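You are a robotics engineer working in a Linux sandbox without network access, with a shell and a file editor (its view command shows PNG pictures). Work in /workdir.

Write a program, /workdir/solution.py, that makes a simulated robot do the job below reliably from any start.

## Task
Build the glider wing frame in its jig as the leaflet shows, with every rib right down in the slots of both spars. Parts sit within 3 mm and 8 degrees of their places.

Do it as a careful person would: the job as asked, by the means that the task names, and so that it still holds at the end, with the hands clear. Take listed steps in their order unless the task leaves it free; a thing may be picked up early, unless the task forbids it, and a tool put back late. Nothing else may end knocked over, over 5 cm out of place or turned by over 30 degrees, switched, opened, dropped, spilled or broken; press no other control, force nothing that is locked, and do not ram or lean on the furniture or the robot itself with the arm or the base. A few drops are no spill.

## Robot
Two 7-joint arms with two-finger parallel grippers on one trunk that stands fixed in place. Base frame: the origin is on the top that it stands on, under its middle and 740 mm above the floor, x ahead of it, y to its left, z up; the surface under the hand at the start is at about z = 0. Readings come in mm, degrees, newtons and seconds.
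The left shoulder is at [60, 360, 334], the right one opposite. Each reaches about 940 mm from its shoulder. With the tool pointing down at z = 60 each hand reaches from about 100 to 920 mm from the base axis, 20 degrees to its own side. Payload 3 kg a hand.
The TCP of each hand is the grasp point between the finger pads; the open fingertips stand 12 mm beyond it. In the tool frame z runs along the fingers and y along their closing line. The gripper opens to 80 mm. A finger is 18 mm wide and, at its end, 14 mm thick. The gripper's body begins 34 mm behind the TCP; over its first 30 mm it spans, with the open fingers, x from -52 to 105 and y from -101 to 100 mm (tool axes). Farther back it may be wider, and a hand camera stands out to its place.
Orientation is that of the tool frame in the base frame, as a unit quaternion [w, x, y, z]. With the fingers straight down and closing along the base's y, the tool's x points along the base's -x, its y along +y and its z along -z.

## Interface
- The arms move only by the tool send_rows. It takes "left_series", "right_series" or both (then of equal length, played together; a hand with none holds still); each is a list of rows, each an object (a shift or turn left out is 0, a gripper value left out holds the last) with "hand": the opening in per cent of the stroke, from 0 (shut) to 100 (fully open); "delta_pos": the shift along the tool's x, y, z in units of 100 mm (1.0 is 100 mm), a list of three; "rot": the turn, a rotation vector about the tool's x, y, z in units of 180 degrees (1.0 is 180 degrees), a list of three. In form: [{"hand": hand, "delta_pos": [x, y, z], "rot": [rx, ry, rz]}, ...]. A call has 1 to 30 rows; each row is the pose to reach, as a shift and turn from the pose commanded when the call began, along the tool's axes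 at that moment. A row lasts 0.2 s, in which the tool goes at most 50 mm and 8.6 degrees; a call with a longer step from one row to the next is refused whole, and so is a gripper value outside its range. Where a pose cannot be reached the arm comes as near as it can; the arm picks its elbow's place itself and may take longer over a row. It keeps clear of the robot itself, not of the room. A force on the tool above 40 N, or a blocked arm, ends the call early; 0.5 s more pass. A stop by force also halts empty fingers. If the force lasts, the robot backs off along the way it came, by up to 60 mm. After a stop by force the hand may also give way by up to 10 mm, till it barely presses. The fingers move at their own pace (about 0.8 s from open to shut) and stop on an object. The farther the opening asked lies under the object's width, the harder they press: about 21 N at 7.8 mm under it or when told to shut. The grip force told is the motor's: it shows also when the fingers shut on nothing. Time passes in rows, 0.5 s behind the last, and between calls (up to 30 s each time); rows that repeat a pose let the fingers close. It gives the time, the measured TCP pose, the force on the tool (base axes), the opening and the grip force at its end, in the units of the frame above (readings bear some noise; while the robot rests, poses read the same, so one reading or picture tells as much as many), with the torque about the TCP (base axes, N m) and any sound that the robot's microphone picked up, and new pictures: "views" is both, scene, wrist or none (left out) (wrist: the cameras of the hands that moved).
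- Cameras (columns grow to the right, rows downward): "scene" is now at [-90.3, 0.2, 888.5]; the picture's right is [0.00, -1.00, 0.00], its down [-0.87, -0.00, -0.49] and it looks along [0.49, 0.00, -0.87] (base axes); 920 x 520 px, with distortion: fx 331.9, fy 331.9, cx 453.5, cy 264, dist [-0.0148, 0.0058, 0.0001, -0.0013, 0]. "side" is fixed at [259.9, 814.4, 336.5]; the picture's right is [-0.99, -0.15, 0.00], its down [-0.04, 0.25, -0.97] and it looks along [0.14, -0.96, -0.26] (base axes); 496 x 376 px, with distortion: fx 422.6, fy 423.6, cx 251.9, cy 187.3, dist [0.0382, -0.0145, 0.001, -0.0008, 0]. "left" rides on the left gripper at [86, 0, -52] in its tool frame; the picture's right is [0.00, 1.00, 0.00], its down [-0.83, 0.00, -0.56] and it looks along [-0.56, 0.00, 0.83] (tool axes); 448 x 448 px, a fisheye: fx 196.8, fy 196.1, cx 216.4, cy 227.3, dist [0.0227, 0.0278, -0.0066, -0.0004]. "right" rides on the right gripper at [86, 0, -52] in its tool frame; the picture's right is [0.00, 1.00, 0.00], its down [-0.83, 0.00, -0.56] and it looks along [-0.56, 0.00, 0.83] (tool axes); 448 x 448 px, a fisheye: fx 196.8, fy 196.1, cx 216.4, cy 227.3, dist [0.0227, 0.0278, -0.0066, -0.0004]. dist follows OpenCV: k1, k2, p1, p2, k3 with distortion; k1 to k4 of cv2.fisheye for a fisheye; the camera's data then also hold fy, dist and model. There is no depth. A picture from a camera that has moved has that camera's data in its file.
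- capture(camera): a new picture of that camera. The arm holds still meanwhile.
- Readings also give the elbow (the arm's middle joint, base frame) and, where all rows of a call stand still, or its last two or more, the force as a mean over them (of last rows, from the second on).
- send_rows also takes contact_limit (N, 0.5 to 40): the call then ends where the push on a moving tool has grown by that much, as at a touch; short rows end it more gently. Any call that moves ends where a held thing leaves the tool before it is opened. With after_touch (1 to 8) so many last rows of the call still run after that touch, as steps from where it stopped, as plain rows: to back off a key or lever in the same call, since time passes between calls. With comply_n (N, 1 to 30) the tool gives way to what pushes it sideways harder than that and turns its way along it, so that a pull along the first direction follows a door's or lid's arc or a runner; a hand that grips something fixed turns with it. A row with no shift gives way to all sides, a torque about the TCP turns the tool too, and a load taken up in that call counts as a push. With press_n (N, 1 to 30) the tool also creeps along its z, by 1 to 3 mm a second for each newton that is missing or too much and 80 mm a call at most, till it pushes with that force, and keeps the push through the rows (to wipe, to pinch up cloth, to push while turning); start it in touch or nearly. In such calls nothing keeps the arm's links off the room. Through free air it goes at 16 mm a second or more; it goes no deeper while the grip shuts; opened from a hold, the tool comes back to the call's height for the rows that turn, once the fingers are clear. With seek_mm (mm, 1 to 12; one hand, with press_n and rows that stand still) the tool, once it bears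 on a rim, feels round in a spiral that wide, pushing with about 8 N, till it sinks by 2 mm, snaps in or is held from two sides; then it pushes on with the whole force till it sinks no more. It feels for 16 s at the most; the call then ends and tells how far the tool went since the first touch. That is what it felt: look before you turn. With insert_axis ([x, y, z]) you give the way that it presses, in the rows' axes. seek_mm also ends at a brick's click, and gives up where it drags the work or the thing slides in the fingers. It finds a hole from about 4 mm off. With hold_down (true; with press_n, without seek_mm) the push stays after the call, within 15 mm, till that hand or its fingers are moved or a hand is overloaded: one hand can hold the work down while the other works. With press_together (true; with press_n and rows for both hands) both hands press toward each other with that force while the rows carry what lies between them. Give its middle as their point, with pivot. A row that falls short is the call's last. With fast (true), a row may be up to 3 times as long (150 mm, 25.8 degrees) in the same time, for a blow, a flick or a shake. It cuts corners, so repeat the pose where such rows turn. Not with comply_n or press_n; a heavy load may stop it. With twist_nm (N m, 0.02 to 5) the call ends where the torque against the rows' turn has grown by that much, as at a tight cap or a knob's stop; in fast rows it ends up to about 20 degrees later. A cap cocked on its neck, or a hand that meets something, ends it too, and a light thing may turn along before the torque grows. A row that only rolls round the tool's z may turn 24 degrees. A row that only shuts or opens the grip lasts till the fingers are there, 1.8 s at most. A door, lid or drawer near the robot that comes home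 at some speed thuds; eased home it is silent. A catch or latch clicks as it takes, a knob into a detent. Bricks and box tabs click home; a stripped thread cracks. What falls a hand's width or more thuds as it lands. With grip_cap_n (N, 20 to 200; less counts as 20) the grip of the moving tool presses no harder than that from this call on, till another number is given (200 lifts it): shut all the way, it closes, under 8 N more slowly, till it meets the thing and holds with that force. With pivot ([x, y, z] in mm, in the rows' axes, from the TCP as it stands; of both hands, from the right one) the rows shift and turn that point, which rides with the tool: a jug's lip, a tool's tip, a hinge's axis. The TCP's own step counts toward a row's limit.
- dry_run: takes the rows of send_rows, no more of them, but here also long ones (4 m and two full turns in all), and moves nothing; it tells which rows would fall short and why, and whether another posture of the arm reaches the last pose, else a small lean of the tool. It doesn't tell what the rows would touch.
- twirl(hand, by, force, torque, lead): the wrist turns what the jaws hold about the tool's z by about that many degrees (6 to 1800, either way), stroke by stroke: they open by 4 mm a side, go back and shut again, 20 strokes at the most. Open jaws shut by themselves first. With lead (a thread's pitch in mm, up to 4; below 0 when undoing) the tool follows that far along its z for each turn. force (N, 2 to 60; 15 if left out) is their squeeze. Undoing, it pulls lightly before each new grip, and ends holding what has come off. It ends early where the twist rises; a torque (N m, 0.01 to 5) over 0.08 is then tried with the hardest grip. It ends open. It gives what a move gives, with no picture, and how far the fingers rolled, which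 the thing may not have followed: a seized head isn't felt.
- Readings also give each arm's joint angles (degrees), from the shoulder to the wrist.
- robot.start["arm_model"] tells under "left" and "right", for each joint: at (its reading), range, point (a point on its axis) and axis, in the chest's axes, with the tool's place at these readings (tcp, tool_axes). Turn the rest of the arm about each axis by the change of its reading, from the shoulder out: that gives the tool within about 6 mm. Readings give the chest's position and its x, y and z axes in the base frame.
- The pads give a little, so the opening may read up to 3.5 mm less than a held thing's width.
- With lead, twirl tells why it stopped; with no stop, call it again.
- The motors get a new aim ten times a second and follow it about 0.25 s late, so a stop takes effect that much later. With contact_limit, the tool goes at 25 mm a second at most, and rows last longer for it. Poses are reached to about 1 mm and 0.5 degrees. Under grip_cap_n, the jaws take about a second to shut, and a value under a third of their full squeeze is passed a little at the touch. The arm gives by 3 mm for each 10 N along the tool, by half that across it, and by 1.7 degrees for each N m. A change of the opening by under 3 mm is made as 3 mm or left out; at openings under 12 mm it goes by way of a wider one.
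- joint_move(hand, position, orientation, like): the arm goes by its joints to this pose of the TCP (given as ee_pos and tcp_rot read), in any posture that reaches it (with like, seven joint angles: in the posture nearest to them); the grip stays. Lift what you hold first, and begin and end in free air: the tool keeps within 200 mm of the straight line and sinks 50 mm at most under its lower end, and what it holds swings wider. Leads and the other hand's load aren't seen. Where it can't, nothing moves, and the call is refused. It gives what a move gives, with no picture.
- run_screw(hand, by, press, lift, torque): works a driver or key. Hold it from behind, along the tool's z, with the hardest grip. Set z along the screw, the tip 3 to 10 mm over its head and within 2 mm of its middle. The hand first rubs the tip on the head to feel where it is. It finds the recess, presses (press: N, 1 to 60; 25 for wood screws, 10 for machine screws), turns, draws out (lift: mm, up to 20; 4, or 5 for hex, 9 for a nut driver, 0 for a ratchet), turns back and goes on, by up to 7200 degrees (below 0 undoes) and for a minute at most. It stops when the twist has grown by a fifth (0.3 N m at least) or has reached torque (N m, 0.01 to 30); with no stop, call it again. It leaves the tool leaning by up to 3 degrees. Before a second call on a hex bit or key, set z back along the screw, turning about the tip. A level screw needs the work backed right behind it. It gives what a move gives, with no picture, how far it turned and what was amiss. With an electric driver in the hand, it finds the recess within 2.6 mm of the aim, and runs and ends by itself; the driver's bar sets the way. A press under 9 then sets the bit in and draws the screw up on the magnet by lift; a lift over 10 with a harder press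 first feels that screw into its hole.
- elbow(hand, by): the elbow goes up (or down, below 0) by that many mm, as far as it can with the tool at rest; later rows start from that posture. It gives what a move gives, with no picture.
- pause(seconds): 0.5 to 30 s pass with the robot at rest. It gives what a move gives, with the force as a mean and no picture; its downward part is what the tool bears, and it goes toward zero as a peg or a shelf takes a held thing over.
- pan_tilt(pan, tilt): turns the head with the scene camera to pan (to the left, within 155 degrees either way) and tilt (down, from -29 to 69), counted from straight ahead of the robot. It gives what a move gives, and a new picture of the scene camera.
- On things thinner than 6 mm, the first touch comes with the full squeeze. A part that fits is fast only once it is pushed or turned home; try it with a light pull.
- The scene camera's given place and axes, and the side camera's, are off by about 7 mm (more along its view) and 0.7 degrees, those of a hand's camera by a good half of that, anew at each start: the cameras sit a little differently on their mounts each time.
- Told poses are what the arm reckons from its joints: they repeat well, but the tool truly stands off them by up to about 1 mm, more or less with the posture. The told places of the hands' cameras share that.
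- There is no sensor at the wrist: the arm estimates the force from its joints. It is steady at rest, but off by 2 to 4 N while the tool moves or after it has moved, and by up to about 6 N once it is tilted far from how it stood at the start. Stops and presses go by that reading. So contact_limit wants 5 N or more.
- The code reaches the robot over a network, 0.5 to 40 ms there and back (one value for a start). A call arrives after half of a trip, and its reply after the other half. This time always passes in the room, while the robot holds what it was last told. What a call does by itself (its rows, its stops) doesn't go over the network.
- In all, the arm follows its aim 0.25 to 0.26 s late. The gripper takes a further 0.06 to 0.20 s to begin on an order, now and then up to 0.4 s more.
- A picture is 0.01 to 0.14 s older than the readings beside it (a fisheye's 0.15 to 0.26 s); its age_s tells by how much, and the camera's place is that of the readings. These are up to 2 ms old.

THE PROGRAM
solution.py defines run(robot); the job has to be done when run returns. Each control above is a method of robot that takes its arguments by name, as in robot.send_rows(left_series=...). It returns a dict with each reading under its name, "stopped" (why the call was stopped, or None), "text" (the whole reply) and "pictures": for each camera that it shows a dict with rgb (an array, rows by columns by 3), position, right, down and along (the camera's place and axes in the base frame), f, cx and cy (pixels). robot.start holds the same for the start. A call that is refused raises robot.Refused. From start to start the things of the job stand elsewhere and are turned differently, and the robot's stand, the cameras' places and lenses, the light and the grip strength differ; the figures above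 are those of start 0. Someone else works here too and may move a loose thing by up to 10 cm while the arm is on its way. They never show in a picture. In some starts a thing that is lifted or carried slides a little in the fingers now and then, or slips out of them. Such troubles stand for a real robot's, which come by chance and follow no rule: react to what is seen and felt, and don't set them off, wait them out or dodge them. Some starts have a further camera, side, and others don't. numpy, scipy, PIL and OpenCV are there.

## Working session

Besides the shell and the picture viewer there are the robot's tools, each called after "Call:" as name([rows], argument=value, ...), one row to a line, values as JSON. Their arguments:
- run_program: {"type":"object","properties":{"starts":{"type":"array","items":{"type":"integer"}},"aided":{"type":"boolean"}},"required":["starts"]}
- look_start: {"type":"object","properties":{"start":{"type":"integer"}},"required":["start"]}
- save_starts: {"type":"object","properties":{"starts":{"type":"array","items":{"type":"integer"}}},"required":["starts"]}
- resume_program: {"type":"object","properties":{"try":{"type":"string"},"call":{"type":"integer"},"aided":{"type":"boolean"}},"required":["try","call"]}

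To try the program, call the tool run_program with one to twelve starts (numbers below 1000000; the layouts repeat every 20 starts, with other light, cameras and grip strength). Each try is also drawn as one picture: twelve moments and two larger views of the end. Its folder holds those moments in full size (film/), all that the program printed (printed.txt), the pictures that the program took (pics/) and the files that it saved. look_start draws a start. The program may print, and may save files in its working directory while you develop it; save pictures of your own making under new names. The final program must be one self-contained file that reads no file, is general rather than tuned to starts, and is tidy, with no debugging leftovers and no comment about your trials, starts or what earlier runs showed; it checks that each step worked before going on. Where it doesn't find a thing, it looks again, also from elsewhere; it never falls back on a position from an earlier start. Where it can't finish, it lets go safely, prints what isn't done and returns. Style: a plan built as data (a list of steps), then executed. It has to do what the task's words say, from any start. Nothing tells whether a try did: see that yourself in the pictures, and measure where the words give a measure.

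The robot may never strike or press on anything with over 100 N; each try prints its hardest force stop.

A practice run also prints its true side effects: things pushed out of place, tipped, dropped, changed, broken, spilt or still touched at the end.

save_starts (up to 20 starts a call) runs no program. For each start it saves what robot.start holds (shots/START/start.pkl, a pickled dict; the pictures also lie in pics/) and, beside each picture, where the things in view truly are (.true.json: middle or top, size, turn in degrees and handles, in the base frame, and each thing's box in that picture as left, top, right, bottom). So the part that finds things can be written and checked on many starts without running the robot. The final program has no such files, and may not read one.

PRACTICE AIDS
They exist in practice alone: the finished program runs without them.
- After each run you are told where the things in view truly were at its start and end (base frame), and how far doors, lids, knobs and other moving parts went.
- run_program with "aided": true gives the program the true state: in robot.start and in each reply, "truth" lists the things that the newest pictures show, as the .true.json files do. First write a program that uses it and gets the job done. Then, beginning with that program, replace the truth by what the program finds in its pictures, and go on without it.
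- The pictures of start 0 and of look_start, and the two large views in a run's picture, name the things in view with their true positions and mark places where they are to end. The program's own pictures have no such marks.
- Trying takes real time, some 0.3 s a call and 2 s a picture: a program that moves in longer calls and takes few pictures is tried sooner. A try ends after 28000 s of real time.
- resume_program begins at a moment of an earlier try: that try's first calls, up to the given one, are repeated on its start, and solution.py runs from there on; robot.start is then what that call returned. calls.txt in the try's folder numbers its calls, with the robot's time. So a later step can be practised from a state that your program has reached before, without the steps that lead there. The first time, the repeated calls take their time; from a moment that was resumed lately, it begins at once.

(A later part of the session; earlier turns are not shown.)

```bash
cd /workdir && cat src/c_kit.py src/d_arm.py
```

```text
# ---------------------------------------------------------------- the kit, as measured

ORANGE = Paint((2.45, 0.49, 0.07), 0.35, darkest=0.25)
WHITE = Paint((1.0, 1.0, 1.0), 0.25, darkest=1.7)
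BLUE = Paint((0.19, 0.65, 2.16), 0.4)
YELLOW = Paint((1.85, 1.1, 0.05), 0.25)
GREEN = Paint((0.7, 1.25, 1.05), 0.14)
LIGHT_WOOD = Paint((1.45, 1.02, 0.53), 0.2, darkest=0.4)
DARK_WOOD = Paint((1.95, 0.75, 0.3), 0.35, brightest=0.6)
BLACK = Paint((1.0, 1.0, 1.0), 0.45, brightest=0.35)
INK = Paint((0.85, 1.1, 1.05), 0.4, brightest=0.55)

# The jig's frame: the origin is on the board, in the middle of the main spar's line; x points to the rear spar.
BOARD_HEIGHT = 9.0
REAR_AT, TUBE_AT, TUBE_SEAT = 62.0, 22.0, 19.0
STATIONS = {30: 200, 90: 180, 150: 160}


def slot(at, width, mouth, floor):
    """Outline of a slot with a chamfered mouth, as met when going round the part."""
    s = np.sign(floor - mouth)
    side = [(width / 2 + 0.8, mouth), (width / 2, mouth + 1.2 * s), (width / 2, floor)]
    return [(at - s * a, b) for a, b in side] + [(at + s * a, b) for a, b in side[::-1]]


def spar_shape(height):
    slots = [p for at in (150, 90, 30, -30, -90, -150) for p in slot(at, 6.8, height, height / 2)]
    return Shape(Prism([(-170, 0), (170, 0), (170, height)] + slots + [(-170, height)], -2.5, 2.5))


def rib_top(x, chord, height):
    """Height of a rib's upper edge at x behind its main notch."""
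    s = np.clip(x / chord + 0.3, 0, 1)
    nose = 0.3 + 0.7 * np.sqrt(np.clip(1 - (1 - s / 0.3) ** 2, 0, 1))
    tail = 0.03 + 9.7 * (0.2969 * s**0.5 - 0.126 * s - 0.3516 * s**2 + 0.2843 * s**3 - 0.1015 * s**4)
    return height * np.where(s < 0.3, nose, tail) + np.interp(s, (0, 0.07, 0.25, 0.43, 0.8, 1), (-0.15, -0.4, 0, -0.25, 0, 0.4))


def rib_shape(chord, height):
    s = np.array([0, .004, .012, .025, .05, .08, .12, .17, .23, .3, .37, .45, .55, .65, .75, .85, .93, 1])
    x = (s - 0.3) * chord
    under = [(a, 0.3 * height * (1 - np.sqrt(1 - (1 - b / 0.17) ** 2))) for a, b in zip(x, s) if 0 < b < 0.18]
    top = [(a, rib_top(a, chord, height)) for a in x[::-1] if abs(a - TUBE_AT) > 7]
    notch = slot(TUBE_AT, 8.8, rib_top(TUBE_AT, chord, height), TUBE_SEAT)
    top = [p for p in top if p[0] > TUBE_AT] + notch + [p for p in top if p[0] < TUBE_AT]
    return Shape(Prism(under + slot(0, 5.8, 0, 10.3) + slot(REAR_AT, 5.8, 0, 7.3) + [(x[-1], 0)] + top, -3, 3))


def strokes(*ends):
    """Points and directions along printed lines, each given by its two ends."""
    rows = [(p, unit(np.subtract(b, a))) for a, b in ends for p in np.linspace(a, b, int(np.linalg.norm(np.subtract(b, a)) / 5) + 1)]
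    return np.array(rows).transpose(1, 0, 2)


def pattern(yes, no):
    """Probes for sweep(): places that have the paint, and places that have not."""
    return np.array([(*p, 1 / len(yes)) for p in yes] + [(*p, -1 / len(no)) for p in no])


def rectangle(x0, x1, y0, y1, z, step=20):
    xs, ys = (np.arange(a + step / 2, b, step) for a, b in ((x0, x1), (y0, y1)))
    return [(x, y, z) for x in xs for y in (y0, y1)] + [(x, y, z) for x in (x0, x1) for y in ys]


def top_pattern(shape):
    """Probes along the top of an upright part, beside it and beyond its ends."""
    x, y, z = shape.points.T
    ridge = [(at, z[np.abs(x - at) < 4].max()) for at in np.linspace(x.min() + 4, x.max() - 4, 14)]
    beyond = [(at + s * d, top) for s, (at, top) in ((-1, ridge[0]), (1, ridge[-1])) for d in (11, 15, 19, 23)]

    def pairs(places, apart):
        return [(at, s * apart, top) for at, top in places for s in (-1, 1)]

    return pattern(pairs(ridge, 0.6 * y.max()), pairs(ridge[::2], y.max() + 7) + pairs(beyond, 0.6 * y.max()))


def borders(panels, scale):
    """Points along the borders of the leaflet's panels, drawn to this scale about their middles."""
    corners = np.array(panels, float)
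    corners = scale * corners + (1 - scale) * corners.mean(1, keepdims=True)
    points = np.concatenate([corners + t * (np.roll(corners, 1, 1) - corners) for t in (0.2, 0.5, 0.8)])
    return SHEET(np.insert(points.reshape(-1, 2), 2, 0, axis=1))


JIG_SHAPE = Shape(box(-75, 155, -195, 195, -BOARD_HEIGHT, 0), spacing=20)
JIG_RIM = Shape(*[box(x, x + 5, -195, 195, -BOARD_HEIGHT, 0) for x in (-75, 150)], spacing=1000)
JIG_PATTERN = pattern(rectangle(-63, 143, -183, 183, 0, 40) + [(x, y, 0) for x in (-10, 10, 23, 52, 72, 85) for y in (-60, 0, 60)],
                      rectangle(-73, 153, -193, 193, 0, 40) + [(x, y, 0) for x in (0, REAR_AT) for y in range(-160, 161, 40)])
JIG_LINES = strokes(*[((a, s * y, 0), (b, s * y, 0)) for y, chord in STATIONS.items() for s in (-1, 1)
                      for a, b in ((5 - 0.3 * chord, -8), (8, 54), (70, 0.7 * chord - 5))],
                    *[((x, a, 0), (x, b, 0)) for x in (0, REAR_AT) for a, b in ((-82, -38), (-22, 22), (38, 82))])

# Beyond the racks the hands stay above the height of a carton, and they never leave the bench sideways.
KEEP_OUT = Shape(*[box(-900, 900, *sorted((s * near, s * 1500)), -100, top) for s in (-1, 1) for near, top in ((415, 45), (475, 1500))],
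                 spacing=1000)

# The leaflet's frame: the origin is on the table, under the middle of the sheet's foot; x points away from the reader.
SHEET = Pose((0, 0, 6), turn(Y, -60))
LEAFLET_SHAPE = Shape(box(0, 300, -210, 210, -120, 0, SHEET), box(0, 193, -210, 210, 0, 4), spacing=20)
DARK_PANELS = [[(225, 196), (262, 167), (226, 75), (190, 103)], [(50, 62), (86, 31), (50, -61), (14, -30)],
               [(79, -75), (79, -192), (12, -192), (12, -75)]]
LEAFLET_PATTERN = pattern(borders(DARK_PANELS, 0.85), borders(DARK_PANELS, 1.15))


@dataclass(eq=False)
class Kind:
    """A kind of part. Its frame: x along it, y across it, z up from its underside."""
    name: str
    paint: Paint
    shape: Shape    # the first prism bears the paint
    count: int
    width: float    # between the fingers
    grip: tuple     # where the TCP is on it
    openings: tuple
    leans: tuple    # (pitch, roll) that the hand may have on it, the best first
    reversible: bool = True

    def __post_init__(self):
        self.painted = Shape(self.shape.prisms[0])
        self.pattern = top_pattern(self.painted)
        low, high = self.painted.points.min(0), self.painted.points.max(0)
        self.middle, self.length = (low + high) / 2, high[0] - low[0]
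        self.skin = self.shape.prisms[0].skin(7)
        xs, beyond = np.linspace(-0.45, 0.45, 14) * self.length, [s * (self.length / 2 + d) for s in (-1, 1) for d in (10, 15, 20, 25)]
        self.bar = pattern([(x, 0, 0) for x in xs], [(x, y, 0) for x in xs[::2] for y in (-30, 30)] + [(x, 0, 0) for x in beyond])

    def turned(self, pose, yaw):
        """The pose turned about the part's middle."""
        return pose * Pose(self.middle - turn(Z, yaw) @ self.middle, turn(Z, yaw))

    def twins(self, pose):
        """The poses in which the part looks the same as in this one."""
        return [pose, self.turned(pose, 180)] if self.reversible else [pose]


def rib_kind(name, paint, chord, height):
    return Kind(name, paint, rib_shape(chord, height), 2, 6, (3.5, 0, 30), (20,), ((14, 0), (19, 0), (7, 0)), reversible=False)


ACROSS = Pose(R=turn(Z, 90))
ROLLS = tuple((0, side * roll) for roll in (0, 8, 14, 19, 23, 27) for side in (1, -1))
SADDLE_SHAPE = Shape(Prism([(-20, 0)] + slot(0, 5.8, 0, 15) + [(20, 0), (20, 17), (-20, 17)], -26, 26, ACROSS),
                     box(-10.5, 10.5, -6, 6, 17, 35), box(-15, 15, -6, 6, 17, 20), box(-14.5, 14.5, -2.5, 2.5, 38, 40))

MAIN_SPAR = Kind('main spar', LIGHT_WOOD, spar_shape(20), 1, 5, (0, 0, 20), (22, 27), ROLLS)
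REAR_SPAR = Kind('rear spar', DARK_WOOD, spar_shape(14), 1, 5, (0, 0, 14), (22, 16), ROLLS)
ORANGE_RIB = rib_kind('orange rib', ORANGE, 200, 31)
WHITE_RIB = rib_kind('white rib', WHITE, 180, 29)
BLUE_RIB = rib_kind('blue rib', BLUE, 160, 27)
TUBE = Kind('carbon tube', BLACK, Shape(box(-170, 170, -4, 4, 0, 8)), 1, 8, (0, 0, 15), (18, 14, 12), ROLLS)
SADDLE = Kind('servo saddle', YELLOW, SADDLE_SHAPE, 1, 12, (0, 0, 34), (34,), ((0, 0), (10, 0), (-10, 0), (-20, 0)))
SADDLE_BY_ENDS = Kind('servo saddle', YELLOW, joined([(SADDLE_SHAPE, ACROSS.inv())]), 1, 52, (0, 0, 17), (68,),
                      tuple((pitch, 0) for pitch in (0, 10, -10, -18, -25)))
KINDS = [MAIN_SPAR, REAR_SPAR, ORANGE_RIB, WHITE_RIB, BLUE_RIB, TUBE, SADDLE]


# ---------------------------------------------------------------- the arms

HAND_POINTS = Shape(
    Prism([(-102, -100), (102, -100), (102, -48), (98, -39), (88, -33.5), (-88, -33.5), (-98, -39), (-102, -48)], -26, 26, ACROSS),
    Prism([(26, -100), (108, -85), (108, -45), (72, -45)], -15, 15),
    box(-54, -26, -16, 16, -84, -42),
    Prism([(50 * np.cos(a), 50 * np.sin(a)) for a in np.radians(range(0, 360, 45))], -260, -100, Pose(R=turn(X, 90))),
    spacing=12).points
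WRIST_RADIUS = 140
FINGER_POINTS = Shape(Prism([(0, 12), (0, -34), (26, -34), (26, -28), (14, -5), (14, 12)], -9, 9, ACROSS), spacing=3).points


def finger_points(opening):
    one = FINGER_POINTS + Y * opening / 2
    return np.r_[one, one * (1, -1, 1)]


def hand_cover(gap):
    """Palm and fingers as they hide things from the hand's camera, a little generous."""
    sections = [(11, gap / 2 - 0.3, gap / 2 + 17, -10, 13.5), (12, gap / 2 + 1, gap / 2 + 28, -36, -9)]
    fingers = [box(-half, half, *sorted((s * inner, s * outer)), z0, z1) for half, inner, outer, z0, z1 in sections for s in (-1, 1)]
    return Shape(*fingers, box(-30, 26, -104, 104, -110, -31), spacing=100)


def attitude(yaw=0, pitch=0, roll=0):
    """The tool pointing down, then turned and leant. Unturned, it has its camera on the robot's side."""
    return turn(Z, yaw) @ turn(Y, pitch) @ turn(X, roll) @ turn(Y, 180)


def heading(tool):
    return float(np.degrees(np.arctan2(-tool.R[0, 1], tool.R[1, 1])))


class Trouble(Exception):
    """Something did not go as planned."""


class Arm:
    """One arm: its readings, the pose it was last sent to, its camera and what it holds."""

    def __init__(self, robot, side):
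        self.robot, self.side = robot, side
        self.sign = 1 if side == 'left' else -1
        self.shoulder, self.bias = np.array([60, 360 * self.sign, 334]), np.zeros(3)
        self.read(robot.start)
        self.aim = self.pose
        self.mount = self.pose.inv() * View(robot.start['pictures'][side]).pose
        self.kind = self.held = self.source = None

    def read(self, reply):
        w, *xyz = reply[f'{self.side}_tcp_rot']
        self.pose = Pose(reply[f'{self.side}_ee_pos'] + self.bias, Rotation.from_quat([*xyz, w]).as_matrix())
        self.push = reply[f'{self.side}_force'][2]
        self.gap = reply[f'{self.side}_finger_gap']
        self.joints = list(reply[f'{self.side}_joint angles'])
        self.elbow_out = self.sign * (reply[f'{self.side}_elbow'][1] - self.shoulder[1])

    def correct(self, shift):
        """Shifts all readings, so that both arms agree on where things are."""
        self.bias, self.pose, self.aim = self.bias + shift, self.pose.shifted(shift), self.aim.shifted(shift)

    def twist(self, tool):
        """About the last joint's angle in this pose."""
        x, y, _ = tool.p - self.shoulder
        return (self.sign * (heading(tool) - np.degrees(np.arctan2(y, x))) + 225) % 360 - 225

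    def wrist(self, tool):
        flange, axis = tool((0, 0, -210)), tool.R[:, 2]
        return flange + 88 * unit(np.cross(axis, np.cross(self.shoulder - flange, axis)))

    def strain(self, tool):
        """By how many mm or degrees the pose lies outside the arm's easy reach, in which the upper arm hardly leans back."""
        reach, twist = self.wrist(tool) - self.shoulder, self.twist(tool)
        span = np.linalg.norm(reach)
        back = np.degrees(np.arcsin(reach[2] / span) + np.arccos(np.clip((span**2 - 47600) / (653 * span), -1, 1))) - 75
        return max(0, 235 - span, span - 690, back - 14, twist - 115, -195 - twist)

    def send(self, poses, opening=None, **options):
        """Sends the tool through the poses, one to a row, and returns the last reply."""
        hand = {} if opening is None else {'hand': opening / 0.8}
        for first in range(0, len(poses), 30):
            some = poses[first:first + 30]
            rows = [{'delta_pos': (step[:3] / 100).tolist(), 'rot': (step[3:] / 180).tolist(), **hand} for step in map(self.aim.to, some)]
            reply = self.robot.send_rows(**{f'{self.side}_series': rows}, **options)
            self.read(reply)
            self.aim = self.pose if reply['stopped'] else some[-1]
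            if reply['stopped']:
                break
        if self.kind and self.gap < self.kind.width - 3:
            name, self.kind = self.kind.name, None
            raise Trouble(f'the {name} has slipped out of the fingers')
        return reply

    def move(self, *goals, pace=45, opening=None, **options):
        """Moves through free air by way of the goals, and checks that the hand has arrived."""
        stopped = self.send(path(self.aim, goals, pace, 8), opening, **options)['stopped']
        if stopped or (self.aim.off(self.pose) > (4, 3)).any():
            self.aim = self.pose
            raise Trouble(f'the {self.side} hand did not arrive ({stopped or "out of reach"})')
        self.aim = self.aim.nudged(0.4 * self.aim.to(self.pose))

    def cruise(self, goals, pace, opening):
        """Moves a long way in stages, between which it keeps the elbow from swinging out."""
        poses = path(self.aim, goals, 0.9 * pace, 7.2)
        while poses:
            if self.elbow_out > 22:
                self.unwind(20 if self.joints[1] > 5 else 0)
            count = max(3, int((45 - self.elbow_out) / 6))
            self.move(*poses[:count], pace=pace, opening=opening)
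            poses = poses[count:]

    def unwind(self, lean):
        """Turns the upper arm so that the elbow leans this far inward, away from the room's walls, when the arm reaches out."""
        swing, lift, roll = self.joints[:3]
        inward = lean * self.sign
        if abs(roll - inward) > 10:
            x, y, z, w = Rotation.from_matrix(self.aim.R).as_quat().tolist()
            self.read(self.robot.joint_move(hand=self.side, position=(self.aim.p - self.bias).tolist(), orientation=[w, x, y, z],
                                            like=[swing + roll - inward, lift, inward] + self.joints[3:]))

    def grip(self, opening):
        self.send([self.aim] * 4, opening)

    def look(self):
        view = View(self.send([self.aim] * 2, views='wrist')['pictures'][self.side])
        view.pose, view.covers = self.pose * self.mount, [(hand_cover(self.gap), self.pose)]
        return view

    def press(self, home, goal, force):
        """Sinks straight toward home, till goal mm above it or till it pushes with the force.

        Under a push the arm gives outward from its shoulder, so the aim leans against that.
        Takes the push off again and returns the height reached.
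        """
        rows, ease = (2, 0.5) if self.kind else (4, 2.0)
        free, drift, outward = self.push, np.zeros(3), unit((home.p - self.shoulder) * (1, 1, 0))
        asked = height = self.pose.p[2] - home.p[2]
        while height > goal + 0.7 and asked > goal - 12 and self.push - free < force:
            asked -= np.clip(min(height - goal, 0.3 * (force + 2 - self.push + free)), 1.2, 3)
            drift = (drift - 0.5 * (self.pose.p - home.p) * (1, 1, 0)).clip(-1, 1)
            step = self.aim.to(home.shifted(drift - 0.12 * max(self.push - free, 0) * outward + asked * Z))
            stopped = self.send([self.aim.nudged(step * (n + 1) / rows) for n in range(rows)])['stopped']
            height = min(height, self.pose.p[2] - home.p[2])
            if stopped:
                break
        self.send(between(self.aim, Pose(self.pose.p + ease * Z, self.aim.R), 3, 8))
        return height
```

```bash
cd /workdir && cat src/e_bench.py
```

```text
# ---------------------------------------------------------------- finding, taking and fitting parts

HEAD_TURNS = [(0, 0), (18, -4), (-18, -4), (0, -12)]
LOOSE_SEARCH = [(0, 0), (0, 1.5), (0, -1.5), (-1.5, 0), (1.5, 0), (0, 3), (0, -3)]
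RIB_STARTED = 6.8   # no higher than this over its seat, a rib is in the main spar's slot


@dataclass
class Grasp:
    """How to take a part: the tool's pose, the way up from there, and the part's pose in the tool."""
    tool: Pose
    up: np.ndarray
    held: Pose
    opening: float

    @property
    def ready(self):
        return self.tool.shifted(45 * self.up)


class Bench:
    """What is known of the bench, and the skills for working at it."""

    def __init__(self, robot):
        self.robot = robot
        self.left, self.right = Arm(robot, 'left'), Arm(robot, 'right')
        self.head_error = Pose()
        self.jig = self.leaflet = None
        self.loose = {kind: [] for kind in KINDS}
        self.seated, self.emptied = [], []
        self.last_arm = self.left

    # -- what stands where

    def fitted(self):
        """The parts already in their seats, as bodies."""
        return [(kind.shape, self.jig * seat) for kind, seat in self.seated]

    def fixed(self):
        return [(JIG_SHAPE, self.jig), (LEAFLET_SHAPE, self.leaflet)] + self.fitted()

    def lookalikes(self):
        """What has the colours of loose parts but is none."""
        return [(JIG_RIM, self.jig), (LEAFLET_SHAPE, self.leaflet)] + self.fitted()

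    def is_seated(self, seat):
        return any(seat is other for _, other in self.seated)

    def missing(self, kind):
        return kind.count - sum(other is kind for other, _ in self.seated)

    def bodies(self, without=None):
        """All that can hide a part or be knocked, but for the loose part with the pose without."""
        loose = [(kind.shape, pose) for kind, poses in self.loose.items() for pose in poses[:self.missing(kind)] if pose is not without]
        return self.fixed() + loose

    def room(self, arm, tool, points, bodies):
        """How far these points of the tool stay from everything, up to 20 mm; less where the pose strains the arm."""
        wrist = clearance([arm.wrist(tool)], [(LEAFLET_SHAPE, self.leaflet)]) - WRIST_RADIUS
        return min(clearance(tool(points), bodies + [(KEEP_OUT, self.jig)]), wrist, 20 - 10 * arm.strain(tool))

    # -- moving about

    def travel(self, arm, goal, opening=None):
        """Takes the hand to the goal by the first of several ways that keeps clear, else by the clearest."""
        def raised(pose):
            return pose.shifted(max(0, 120 - pose.p[2]) * Z)

        def in_aisle(pose):
            return raised(pose).shifted((175 - self.jig.inv()(pose.p)[0]) * self.jig.R @ X)

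        start, bodies = arm.aim, self.bodies()
        points = np.r_[HAND_POINTS, finger_points(max(arm.gap, opening or 0))[::5]]
        if arm.kind:
            points = np.r_[points, arm.held(arm.kind.shape.points[::3])]
        halfway = Pose((in_aisle(start).p + in_aisle(goal).p) / 2, attitude())
        halfway.R = attitude(arm.sign * ((arm.twist(start) + arm.twist(goal)) / 2 - arm.twist(halfway)))
        enough = min(self.room(arm, pose, points, bodies) for pose in (start, goal)) - 1
        best = (-np.inf, None)
        for way in ([goal], [raised(start), raised(goal), goal], [raised(start), in_aisle(start), halfway, in_aisle(goal), raised(goal), goal]):
            room = min(self.room(arm, pose, points, bodies) for pose in path(start, way, 25, 15))
            best = max(best, (room, way), key=lambda option: option[0])
            if room >= enough:
                break
        arm.cruise(best[1], 32 if arm.kind else 48, opening)

    def parking(self, arm):
        return self.jig * Pose((265, 340 * arm.sign, 250), attitude())

    def park(self, *arms):
        for arm in arms:
            if arm.aim.off(self.parking(arm))[0] > 10:
                self.travel(arm, self.parking(arm))
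            arm.unwind(20)

    def draw_back(self):
        """Takes both hands from where they began, first toward the robot and then to the sides."""
        for arm in (self.left, self.right):
            arm.move(arm.aim.shifted((min(0, 500 - arm.aim.p[0]), 0, 20)), self.parking(arm), opening=22)

    # -- the head's camera

    def head_views(self, first=0):
        """Pictures from the head, each time turned another way."""
        middle = self.jig((150, 0, 0)) if self.jig else 400 * X
        for pan, tilt in HEAD_TURNS[first:] + HEAD_TURNS[:first]:
            reply = self.robot.pan_tilt(pan=float(np.degrees(np.arctan2(middle[1], middle[0] + 90)) + pan), tilt=62 + tilt)
            view = View(reply['pictures']['scene'])
            view.pose = view.pose * self.head_error
            yield view

    def spot_jig(self):
        """A view from the head that shows the jig, and the jig's pose in it."""
        for view in self.head_views():
            for _, rough in sweep([view], GREEN, JIG_PATTERN, [], (450, 0), 400, 3, np.arange(-90, 90, 1.5), (BOARD_HEIGHT,))[:2]:
                pose, share = fit_lines(JIG_LINES, rough, [view], [], (5, 5, 0, 0, 0, 2), np.zeros(6), (3, 2))
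                if share > 0.45:
                    return view, pose
        raise Trouble('the jig is not to be seen')

    def find_jig(self):
        self.jig = self.spot_jig()[1]

    def find_leaflet(self):
        for view in self.head_views():
            for score, pose in sweep([view], INK, LEAFLET_PATTERN, [(JIG_SHAPE, self.jig)], (550, 0), 300, 2, range(-45, 46))[:1]:
                if score > 0.45:
                    self.leaflet = pose
                    return
        raise Trouble('the leaflet is not to be seen')

    def calibrate_head(self):
        """Corrects the head's camera till it sees the jig where the hands' cameras do."""
        view, seen = self.spot_jig()
        told, view.pose = view.pose, self.jig * seen.inv() * view.pose
        fit_lines(JIG_LINES, self.jig, [view], [], np.zeros(6), (7, 7, 10, 0.5, 0.5, 0.5), (2, 2))
        self.head_error = self.head_error * told.inv() * view.pose

    def take_stock(self, attempt=0):
        """Lists for each kind the places where such a part is seen, the likeliest first.

        Later attempts look with the head turned another way, and with the hands' cameras.
        """
        views = [next(self.head_views(attempt % len(HEAD_TURNS)))]
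        if attempt > 1:
            views += [self.left.look(), self.right.look()]
        masks = self.lookalikes() if attempt else self.fixed()
        for kind in filter(self.missing, KINDS):
            yaws, lifts = np.arange(-90, 90 if kind.reversible else 270, 1.5), (0 if kind is SADDLE else 8,)
            peaks = [peak for view in views for peak in sweep([view], kind.paint, kind.pattern, masks, self.jig((170, 0, 0)), 430, 3, yaws, lifts)]
            self.loose[kind] = []
            for score, pose in sorted(peaks, key=lambda peak: -peak[0]):
                taken = [(kind.shape, other) for other in self.loose[kind]] + [(KEEP_OUT, self.jig)]
                if score > 0.3 and clearance(pose([kind.middle]), taken) > 10:
                    self.loose[kind].append(pose if abs(pose.yaw) <= 90 else kind.turned(pose, 180))

    # -- the hands' cameras

    def calibrate(self, side):
        """Shows the jig's lines to a hand's camera from several sides: this fixes both the camera and the jig."""
        arm = getattr(self, side)
        for height in (90, 125):
            views = []
            for yaw, pitch in ((-55, 25), (0, 14), (90, 28), (90, -15)):
                R = attitude(-arm.sign * yaw, pitch)
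                self.travel(arm, self.jig * Pose((45, 0, height) + turn(Z, -arm.sign * yaw) @ (pitch + 20, 0, 0), R))
                views.append(arm.look())
            yaws = self.jig.yaw + np.arange(-4, 4.1, 0.5)
            for _, rough in sweep(views, GREEN, JIG_PATTERN, [], self.jig.p, 50, 1.5, yaws, (BOARD_HEIGHT,))[:1]:
                pose, share = fit_lines(JIG_LINES, rough, views, [], (10, 10, 2, 0, 0, 2), (4, 4, 4, 0.5, 0.5, 0.5), (12, 6, 3, 2))
                if share > 0.6:
                    arm.mount = arm.pose.inv() * views[-1].pose
                    if arm is self.left:
                        self.jig = Pose((*pose.p[:2], BOARD_HEIGHT), pose.R)
                    arm.correct(self.jig.p - pose.p)
                    self.park(arm)
                    return
        raise Trouble(f"the {side} hand's camera does not make out the jig's lines")

    def viewpoint(self, arm, kind, pose, views=()):
        """A pose of the tool from which its camera sees the whole part, from above and from one side: another side than in the views."""
        points, bodies, cover = np.r_[HAND_POINTS, finger_points(arm.gap)[::5]], self.bodies(), hand_cover(arm.gap)
        part, options = pose(kind.shape.points[::7]), []
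        for yaw, pitch, bearing, height in itertools.product(range(0, 360, 45), (0, 14), range(0, 360, 45), (140, 175)):
            R = attitude(pose.yaw + yaw, pitch)
            tool = Pose(pose(kind.middle + 75 * turn(Z, bearing) @ Y) + height * Z - R @ arm.mount.p, R)
            camera = tool * arm.mount
            seen = (unit(part - camera.p) @ camera.R[:, 2] > 0.55) & ~hidden(part, camera.p, [(cover, tool)])
            cost = 30 * (1 - seen.mean()) + 0.03 * (height - 140) + 4 * min(bearing % 180, -bearing % 180) / 45
            cost += sum(8 * (1 - ramp(abs((camera.p - view.pose.p) @ pose.R @ Y), 0, 100)) for view in views)
            cost += 0.01 * abs(arm.twist(tool)) + 0.005 * np.linalg.norm(tool.p - self.jig((100, 0, 0)))
            options.append((self.room(arm, tool, points, bodies) - cost, tool))
        merit, tool = max(options, key=lambda option: option[0])
        if merit < 0:
            raise Trouble(f'there is no room to look at the {kind.name}')
        return tool

    def match(self, kind, pose, views, others):
        """Fits an upright part that stands within a few mm of the pose. Returns its pose and how well it fits."""
        yaw = 600 / kind.length
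        for spans, blur in (((8, 5, 7, 0, 0, yaw), 1.5), ((3, 1.5, 2.5, 0, 0, yaw / 3), 1), ((12, 0, 0, 0, 0, 0), 1)):
            pose = align(kind.painted, kind.paint, pose, views, others + [(kind.shape, pose)], spans, blur)
        return refine(kind.shape, pose, views, others, (2, 2, 2, 0.5, 0.2, 2))

    def recognise(self, kind, view, near, others):
        """The pose of the part that the view shows within a hand's width or so of the place near, or None."""
        yaws = np.arange(0, 180 if kind.reversible else 360, 1.0)
        peaks = [peak for lift in (0, 8)
                 for _, peak in sweep([view], kind.paint, kind.pattern, self.lookalikes(), near(kind.middle), 170, 2, yaws, (lift,))[:2]]
        turns = (0, 90) if kind is SADDLE else (0,) if kind.reversible else (0, 180)
        fits = [self.match(kind, kind.turned(start, yaw), [view], others) for start in [near] + peaks for yaw in turns]
        pose, share = max(fits, key=lambda fit: fit[1])
        return pose if share > 0.5 else None

    def confirm(self, kind, view, pose, others):
        """Corrects the part's place across and its turn in a view along it. Returns its pose and how well it fits."""
        pose = align(kind.painted, kind.paint, pose, [view], others + [(kind.shape, pose)], (0, 2, 0, 0, 0, 150 / kind.length))
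        return refine(kind.shape, pose, [view], others, (0.2, 2, 0.1, 0.5, 0.1, 2))

    def jig_in(self, view, parts, others):
        """The jig's pose as the view shows it by these seated parts. That takes the arm's own error out of a measurement."""
        if len(parts) < 2:
            return self.jig
        return refine(joined([(kind.shape, seat) for kind, seat in parts]), self.jig, [view], others, (1, 1, 0.3, 0, 0, 0.2))[0]

    # -- taking a part

    def plan_grasp(self, arm, kind, pose, others, seat=None, least=0.25):
        """The grasp with enough room, both here and at the seat, that leans least; None if there is none."""
        options = []
        for way, (rank, (pitch, roll)) in itertools.product(kind.twins(pose), enumerate(kind.leans)):
            held = Pose(kind.grip, attitude(0, pitch)).inv()
            tipped = Pose(way.p + kind.width / 2 * abs(np.sin(np.radians(roll))) * Z, turn(Z, way.yaw) @ turn(X, roll))
            tool, up = tipped * held.inv(), tipped.R @ Z
            hand = min(self.room(arm, at, HAND_POINTS, others) for at in (tool, tool.shifted(45 * up)))
            if seat:
                hand = min(hand, self.room(arm, self.seat_for(arm, kind, seat, held) * held.inv(), HAND_POINTS, self.fixed()))
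            for opening, aside in itertools.product(kind.openings, (0, 1, -1)):
                grasp = Grasp(tool * Pose(aside * Y), up, held, opening)
                tips = grasp.tool(finger_points(opening))
                fingers = min(clearance(tips, others + [(kind.shape, pose)]), tips[:, 2].min())
                options.append((min(hand / 10, fingers / 2.5, 1) - 0.005 * rank - 0.05 * abs(aside) - 1e-4 * abs(arm.twist(tool)), grasp))
        merit, grasp = max(options, key=lambda option: option[0])
        return grasp if merit > least else None

    def seat_for(self, arm, kind, seat, held):
        """The part's pose in its seat, the way round that suits the arm."""
        return min(kind.twins(self.jig * seat), key=lambda pose: abs(arm.twist(pose * held.inv())))

    def pick(self, kind, seat):
        """Takes a loose part of the kind and returns the arm that holds it.

        Of two ribs it takes the one across the jig from the seat. A place where the hand finds nothing is struck off.
        """
        self.park(self.left, self.right)
        places = self.loose[kind]
        for _ in range(8):
            if not places:
                break
            index = min(range(len(places[:self.missing(kind)])), key=lambda n: self.jig.inv()(places[n].p)[1] * seat.p[1])
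            rough, others = places[index], self.bodies(without=places[index])
            arm = self.right if self.jig.inv()(rough(kind.middle))[1] < -150 else self.left
            self.park(self.left if arm is self.right else self.right)
            self.travel(arm, self.viewpoint(arm, kind, rough), kind.openings[0])
            places[index] = pose = self.recognise(kind, arm.look(), rough, others)
            if not pose:
                del places[index]
                continue
            if np.linalg.norm(pose(kind.middle) - rough(kind.middle)) > 40:
                continue
            grasp = self.plan_grasp(arm, kind, pose, others, seat)
            if not grasp:
                places[index] = self.set_aside(arm, kind, pose, others, seat)
                continue
            self.travel(arm, grasp.ready, grasp.opening)
            pose, share = self.confirm(kind, arm.look(), pose, others)
            grasp = self.plan_grasp(arm, kind, pose, others, seat)
            if share > 0.35 and grasp:
                places[index] = pose
                self.take(arm, kind, grasp)
                self.emptied.append((kind.shape, places.pop(index)))
                return arm
        raise Trouble(f'no {kind.name} is to be found')

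    def straddle(self, arm, kind, grasp):
        """Lowers the open fingers round the part. Where a tip catches at a narrow gap, it tries a little to either side."""
        self.travel(arm, grasp.ready, grasp.opening)
        for aside in (0, 1, -1, 2, -2):
            tool = grasp.tool * Pose(aside * Y)
            near = tool.shifted(15 * grasp.up)
            arm.send(between(arm.aim, near, 10, 8) + between(near, tool, 5, 8), contact_limit=12)
            short = arm.pose.off(tool)[0]
            if short < 3:
                return
            if short > 10:
                break
        raise Trouble(f'the fingers meet something at the {kind.name}')

    def take(self, arm, kind, grasp, play=1.5):
        """Closes the fingers on the part, which may lie askew by play mm between them, and lifts it."""
        self.straddle(arm, kind, grasp)
        arm.grip(0)
        if not -3 < arm.gap - kind.width < play:
            arm.grip(grasp.opening)
            raise Trouble(f'the fingers have missed the {kind.name}')
        slip = grasp.held.to(arm.pose.inv() * grasp.tool * grasp.held)
        arm.kind, arm.held, arm.source = kind, grasp.held.nudged(slip * (1, 0, 1, 0, 1, 0)), grasp
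        arm.move(arm.aim.shifted(15 * grasp.up), pace=5)
        arm.move(grasp.ready, pace=15)

    def set_down(self, arm, pose, up=Z):
        """Lowers the held part into the pose, or till it touches, and lets go."""
        home = pose * arm.held.inv()
        self.travel(arm, home.shifted(45 * up))
        arm.send(between(arm.aim, home.shifted(15 * up), 10, 8) + between(home.shifted(15 * up), home, 2, 8), contact_limit=10)
        self.let_go(arm, arm.source.opening, 45 * up)

    def let_go(self, arm, opening, away):
        arm.kind = None
        arm.grip(opening)
        arm.move(arm.aim.shifted(2 * unit(away)), arm.aim.shifted(away), pace=15)

    def set_aside(self, arm, kind, pose, others, seat):
        """Moves the saddle, held by its ends, to the nearest place with room to take it properly. Returns that place."""
        holds = (pose * Pose(R=turn(Z, 90 + skew)) for skew in (0, 15, -15, 28, -28, 40, -40) if kind is SADDLE)
        grasp = next(filter(None, (self.plan_grasp(arm, SADDLE_BY_ENDS, hold, others, least=0.75) for hold in holds)), None)
        moves = sorted(itertools.product(range(-200, 1, 25), range(-75, 76, 25), range(-60, 61, 30)), key=np.linalg.norm)
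        for dx, dy, yaw in moves if grasp else ():
            place = Pose(pose.p + self.jig.R @ (dx, dy, 0), turn(Z, yaw) @ pose.R)
            tool = place * pose.inv() * grasp.tool
            if (self.room(arm, tool, HAND_POINTS, others) > 12 and clearance(place(kind.shape.points[::3]), others + self.emptied) > 20
                    and all(self.plan_grasp(arm, kind, kind.turned(place, skew), others, seat, 0.9) for skew in (-12, 12))):
                self.take(arm, SADDLE_BY_ENDS, grasp, play=20)
                self.set_down(arm, tool * arm.held)
                return place
        raise Trouble(f'there is no room to take the {kind.name}')

    # -- fitting a part

    def level(self, arm, seat):
        """Rests the held rib on top of both spars, beside its slots. That undoes a swing in the fingers and tells its height there."""
        rest = self.jig * seat * Pose((9, 12 * np.sign(seat.p[1]), 19.4), turn(Y, 5.5))
        home = rest * arm.held.inv()
        self.travel(arm, home.shifted(35 * Z))
        arm.move(home.shifted(14 * Z), pace=6, contact_limit=12)
        height = arm.press(home, -5, 8)
        arm.held = home.shifted(height * Z).inv() * rest
        arm.move(arm.aim.shifted(20 * Z), pace=10)

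    def line_up(self, arm, seat, height, slack):
        """Holds the part this high over its seat and measures both in one picture. slack: how far it may have moved in the fingers.

        Returns the pose in which the tool has the part in its seat.
        """
        kind = arm.kind
        seat = self.jig.inv() * self.seat_for(arm, kind, seat, arm.held)
        over = (self.jig * seat * arm.held.inv()).shifted(height * Z)
        if arm.aim.off(over)[0] > 40:
            self.travel(arm, over.shifted(25 * Z))
        arm.move(over, pace=10, contact_limit=12)
        view, pose = arm.look(), arm.pose * arm.held
        for share, blur, doubt in ((1, 1.5, 0.1), (1 / 3, 1, 0.02)):
            pose = align(kind.shape.lengthwise(), kind.paint, pose, [view], [], np.multiply(slack, share), blur, doubt)
        pose, _ = refine(kind.shape, pose, [view], self.fitted(), np.maximum(np.multiply(slack, 0.12), (0, 0.4, 0.3, 0.5, 0.2, 0.3)))
        arm.held = arm.pose.inv() * pose
        return self.jig_in(view, self.seated, [(kind.shape, pose)]) * seat * arm.held.inv()

    def try_at(self, arm, home, offset, height, goal, force):
        """Lowers the held part from the height toward goal, at an offset from its seat. Returns the height reached."""
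        spot = home.shifted(self.jig.R @ (*offset, 0))
        arm.send(between(arm.aim, spot.shifted(height * Z), 3, 8) + [spot.shifted(height * Z)])
        return arm.press(spot, goal, force)

    def insert(self, arm, seat, clear):
        """Lowers a part that fits loosely from the height clear into its seat. Where it bears on something, it is lifted and measured anew."""
        for offset in LOOSE_SEARCH:
            home = self.line_up(arm, seat, clear + 8, (9, 0, 8, 0, 12 if arm.kind is SADDLE else 6, 0))
            if self.try_at(arm, home, offset, clear + 2, -5, 11) < clear / 3:
                return
            arm.send(between(arm.aim, arm.aim.shifted((home.p[2] + clear + 15 - arm.aim.p[2]) * Z), 5, 8))
        raise Trouble(f'the {arm.kind.name} does not go into its seat')

    def start_rib(self, arm, seat):
        """Pushes the held rib, nose down, onto the main spar. Its notch grips the spar, so from then on it is not drawn back."""
        for along in (0, -1.5, 1.5):
            self.level(arm, seat)
            home = self.line_up(arm, seat * Pose(R=turn(Y, -6)), 28, (8, 0, 0, 0, 0, 0))
            height = self.try_at(arm, home, (along, 0), 22, RIB_STARTED - 1.3, 22)
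            if height < 14:
                return self.find_slot(arm, Pose((arm.pose.p[0], *home.p[1:]), home.R), height)
            arm.send(between(arm.aim, home.shifted(40 * Z), 5, 8))
        raise Trouble(f'the {arm.kind.name} does not go onto the main spar')

    def find_slot(self, arm, home, height):
        """Works a rib that bears on the rim of its slot along the spar, each way in turn, till it sinks in."""
        def slid():
            return (arm.pose.p - home.p) @ self.jig.R @ Y

        before = np.inf
        for way in (arm.sign, -arm.sign, arm.sign):
            pull = 1.3
            while height > RIB_STARTED and way * slid() < 3.5 and pull < 12:
                sinking = height < before - 0.7
                pull += 0 if sinking else 1.2
                before, height = height, self.try_at(arm, home, (0, slid() if sinking else way * pull), height, RIB_STARTED - 1.3, 22)

    def release(self, arm, seat, away):
        """Leaves the held part in its seat."""
        self.seated.append((arm.kind, seat))
        self.last_arm = arm
        self.let_go(arm, max(13, 1.6 * arm.kind.width), away * Z)

    def lay(self, kind, seat, clear):
        """Fits a spar, the tube or the saddle, which goes home while it is held."""
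        if not self.is_seated(seat):
            arm = self.pick(kind, seat)
            self.insert(arm, seat, clear)
            self.release(arm, seat, 50)
        return self.check(self.last_arm, kind, seat)

    def slot_in(self, kind, seat):
        """Fits a rib, which is started while it is held and then pressed home."""
        if not self.is_seated(seat):
            arm = self.pick(kind, seat)
            self.start_rib(arm, seat)
            self.release(arm, seat, 20)
        self.press_home(self.last_arm, kind, seat, 13)

    def press_home(self, arm, kind, seat, proud):
        """Presses a rib, which stands up to proud mm high, into both spars in turn with one fingertip."""
        outline = kind.shape.points[:, ::2]

        def press(x, above, goal, force):
            under = outline[np.abs(outline[:, 0] - x) < 9]
            tips = self.jig * seat * Pose((x, 5.5, (under[:, 1] + np.tan(np.radians(10)) * (under[:, 0] - x)).max()), attitude(0, 10))
            home = tips.nudged((0, 0, -12, 0, 0, 0))
            over = Pose((*home.p[:2], BOARD_HEIGHT + outline[:, 1].max() + 12 + proud + 8), home.R)
            if arm.aim.off(over)[0] > 100:
                self.travel(arm, over.shifted(20 * Z), 0)
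            arm.move(over, pace=25, opening=0)
            arm.move(home.shifted((above + 2) * Z), pace=4)
            height = arm.press(home, goal, force)
            arm.move(over, pace=10)
            return height

        rear = press(REAR_AT, proud, 2.5, 20) if proud > 5 else proud
        main = min(proud, 6)
        for force in (20, 28, 32):
            main = press(-5, main + 1, -3, force)
            rear = press(REAR_AT, rear + 1, -3, force)
            if max(main, rear) < 1.4:
                break
        arm.move(arm.aim.shifted(30 * Z))
        if not all(-2 < height < 2.2 for height in (main, rear)):
            raise Trouble(f'the {kind.name} stands {main:.1f} mm high at the main spar and {rear:.1f} mm at the rear one')

    def press_ribs(self):
        """Feels that each rib is still right down, and presses it again."""
        self.park(self.right)
        for kind, seat in sorted((part for part in self.seated if not part[0].reversible), key=lambda part: part[1].p[1]):
            self.press_home(self.left, kind, seat, 4)

    def check(self, arm, kind, seat):
        """Looks whether a fitted part is in its seat, and returns how far along itself it is off."""
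        self.travel(arm, self.viewpoint(arm, kind, self.jig * seat))
        view, rest = arm.look(), [part for part in self.seated if part[1] is not seat]
        jig = self.jig_in(view, rest, [(kind.shape, self.jig * seat)])
        pose, others = jig * seat, [(other.shape, jig * at) for other, at in rest]
        start = align(kind.painted, kind.paint, pose, [view], others + [(kind.shape, pose)], (25 if kind is TUBE else 5, 0, 0, 0, 0, 0))
        seen, share = refine(kind.shape, start, [view], others, (2, 0.7, 0.5, 1, 0.3, 0.3))
        off = np.abs(pose.to(seen))
        if share < 0.35 or (off > (30 if kind is TUBE else 3, 3, 3, 8, 3, 3)).any():
            self.seated.remove((kind, seat))
            raise Trouble(f'the {kind.name} is not in its seat')
        return pose.to(seen)[0]

    def lay_tube(self, kind, seat, clear):
        """Lays the tube in the notches, and slides it along them till it stands out alike at both ends."""
        off, held = self.lay(kind, seat, clear), Pose(kind.grip, attitude()).inv()
        arm = self.last_arm
        tool = self.seat_for(arm, kind, seat, held) * held.inv()
        for _ in range(3):
            if abs(off) < 1.3:
                break
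            self.travel(arm, tool.shifted(45 * Z), 13)
            arm.move(tool, pace=10, contact_limit=12)
            arm.grip(0)
            arm.move(tool.shifted(-off * (self.jig * seat).R @ X), pace=2)
            self.let_go(arm, 13, 50 * Z)
            off = self.check(arm, kind, seat)
        if abs(off) > 2:
            raise Trouble(f'the {kind.name} lies {abs(off):.1f} mm off the middle')

    def hands_clear(self):
        """Puts back what a hand still holds, lifts the hands off the work and parks them."""
        for arm in (self.left, self.right):
            if arm.aim.p[2] < 90:
                arm.move(arm.aim.shifted(2 * Z), arm.aim.shifted(-35 * arm.aim.R @ Z), pace=6)
            if arm.kind:
                self.set_down(arm, arm.source.tool * arm.source.held, arm.source.up)
            self.park(arm)

    def recover(self, attempt):
        """Makes ready for another attempt: hands clear, and a fresh look at where the parts are."""
        if self.jig:
            self.hands_clear()
        if self.leaflet:
            self.take_stock(attempt)
```

```bash
cd /workdir && cat src/f_plan.py; cat dev/t24.py
```

```text
# ---------------------------------------------------------------- the job


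def along_span(x, z):
    return Pose((x, 0, z), turn(Z, 90))


PLAN = [
    ('find the jig', Bench.find_jig, {}),
    ('draw the hands back', Bench.draw_back, {}),
    ('find the leaflet', Bench.find_leaflet, {}),
    ("calibrate the left hand's camera", Bench.calibrate, {'side': 'left'}),
    ("calibrate the right hand's camera", Bench.calibrate, {'side': 'right'}),
    ("calibrate the head's camera", Bench.calibrate_head, {}),
    ('measure where the leaflet stands', Bench.find_leaflet, {}),
    ('find the parts', Bench.take_stock, {}),
    ('rear spar into the jig', Bench.lay, {'kind': REAR_SPAR, 'seat': along_span(REAR_AT, 0), 'clear': 12}),
    ('main spar into the jig', Bench.lay, {'kind': MAIN_SPAR, 'seat': along_span(0, 0), 'clear': 12}),
    *[(f'{side} {kind.name} into both spars', Bench.slot_in, {'kind': kind, 'seat': Pose(sign * station * Y)})
      for kind, station in zip((ORANGE_RIB, WHITE_RIB, BLUE_RIB), STATIONS) for side, sign in (('right', -1), ('left', 1))],
    ('every rib right down', Bench.press_ribs, {}),
    ('carbon tube into the notches', Bench.lay_tube, {'kind': TUBE, 'seat': along_span(TUBE_AT, TUBE_SEAT), 'clear': 14}),
    ('servo saddle astride the rear spar', Bench.lay, {'kind': SADDLE, 'seat': along_span(REAR_AT, 0), 'clear': 25}),
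    ('hands clear', Bench.hands_clear, {}),
]


ATTEMPTS = 4


def carry_out(bench, name, skill, arguments):
    """Does one step of the plan, if need be in several attempts. Tells whether it is done."""
    for attempt in range(ATTEMPTS):
        try:
            if attempt:
                bench.recover(attempt)
            skill(bench, **arguments)
            return True
        except (Trouble, bench.robot.Refused) as trouble:
            print(f'{name}: {trouble}')
    return False


def run(robot):
    bench = Bench(robot)
    for number, step in enumerate(PLAN):
        if not carry_out(bench, *step):
            print('Not done:', '; '.join(name for name, _, _ in PLAN[number:]))
            carry_out(bench, *PLAN[-1])
            return
    print('The wing frame is built.')
from t23 import *
import time
def bench(S):
    b=Bench.__new__(Bench); up=lambda t:t and Pose(*t)
    b.jig,b.leaflet=up(S['jig']),up(S['leaflet']); b.loose={k:[up(p) for p in l] for k,l in zip(KINDS,S['loose'])}
    b.seated=[(PLAN[i][2]['kind'],PLAN[i][2]['seat']) for i in S['seated']]; b.emptied=[]
    return b
def make_out(b, kind, views, near, verbose=False):
    same=[(JIG_RIM,b.jig),(LEAFLET_SHAPE,b.leaflet)]+[(s,p) for s,p in b.fitted() if s is kind.shape]
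    maps=[v.evidence(kind.paint,same) for v in views]
    soft=[[cv2.GaussianBlur(m,(0,0),blur) for m in maps] for blur in (2.5,1)]
    peaks=[]
    for probes,lifts in ((kind.bar,range(4,50,8)),(kind.pattern-(*kind.middle,0),range(12,45,8))):
        for sc,p in sweep(views,kind.paint,probes,same,near,150,2,np.arange(0,180,2),lifts)[:12]:
            if len(peaks)<(4 if probes is kind.bar else 6) and all(np.linalg.norm(q.inv()(p.p)*(0.3,1,0))>10 for _,q in peaks): peaks.append((sc,p))
    if kind is SADDLE: turns=[turn(Z,y)@R for y in (0,45,90,135) for R in (np.eye(3),turn(X,90),turn(X,-90),turn(Y,90),turn(Y,-90),turn(X,180))]
    else: turns=[turn(Z,y)@turn(X,r) for y in ((0,) if kind.reversible else (0,180)) for r in range(0,90 if kind is TUBE else 360,45)]
    a=500/kind.length; spread=np.array((8,4,4,15,a,a))
    fits=[settle(kind,p*Pose(R=R)*Pose(-kind.middle),views,soft[0],spread,2) for _,p in peaks for R in turns]
    best=lambda n:[p for _,p in sorted(fits,key=lambda f:-f[0])[:n]]
    fits=[settle(kind,p,views,soft[0],spread*0.7,4) for p in best(16)]
    fits=[settle(kind,p,views,soft[1],spread*0.3,6) for p in best(6)]
    out=[]
    for g,q in sorted(fits,key=lambda f:-f[0])[:4]:
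        r,share=refine(kind.shape,q,views,b.fixed(),(2,2,2,5,1,1) if kind is not SADDLE else (2,2,2,5,5,5))
        out.append((share,g,r,q))
    if verbose:
        print([(round(s,2),P(p)) for s,p in peaks])
        for s,g,r,q in out: print('   %.2f %.3f'%(s,g),r(kind.middle).round(1),P(r),q.to(r))
    return max(out,key=lambda o:o[0]+o[1]) if out else None
if __name__=='__main__':
    import os; NV=int(os.environ.get('NV',2)); D=data(); sel=[int(a) for a in sys.argv[1:]]; ims=[]
    for i,r in enumerate(D):
        if sel and i not in sel: continue
        b=bench(r['state']); k=r['kind']; t0=time.time()
        o=make_out(b,k,r['V'][:NV],r['near'](k.middle),bool(sel))
        if not o: print(i,k.name,'none'); continue
        s,g,p,q=o; c=p((0,0,20) if k is SADDLE else k.middle); t=r['truth']
        print(i,r['run'][4:],k.name,'share %.2f gain %.3f'%(s,g),'err',(c-t['centre']).round(1),'tilt %.0f/%d'%(np.degrees(np.arccos(p.R[2,2].clip(-1,1))),t['tilt']),'yaw %.0f/%.0f'%(p.yaw,t['yaw']),c.round(),'%.0fs'%(time.time()-t0),flush=True)
        ims.append([draw(v,[(k.shape,p)],1,1.3) for v in r['V'][:2]]+[(127+127*v.evidence(k.paint,[])).clip(0,255).astype(np.uint8)[::-1,::-1] for v in r['V'][:2]])
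    if sel: save(ims[:4])
```

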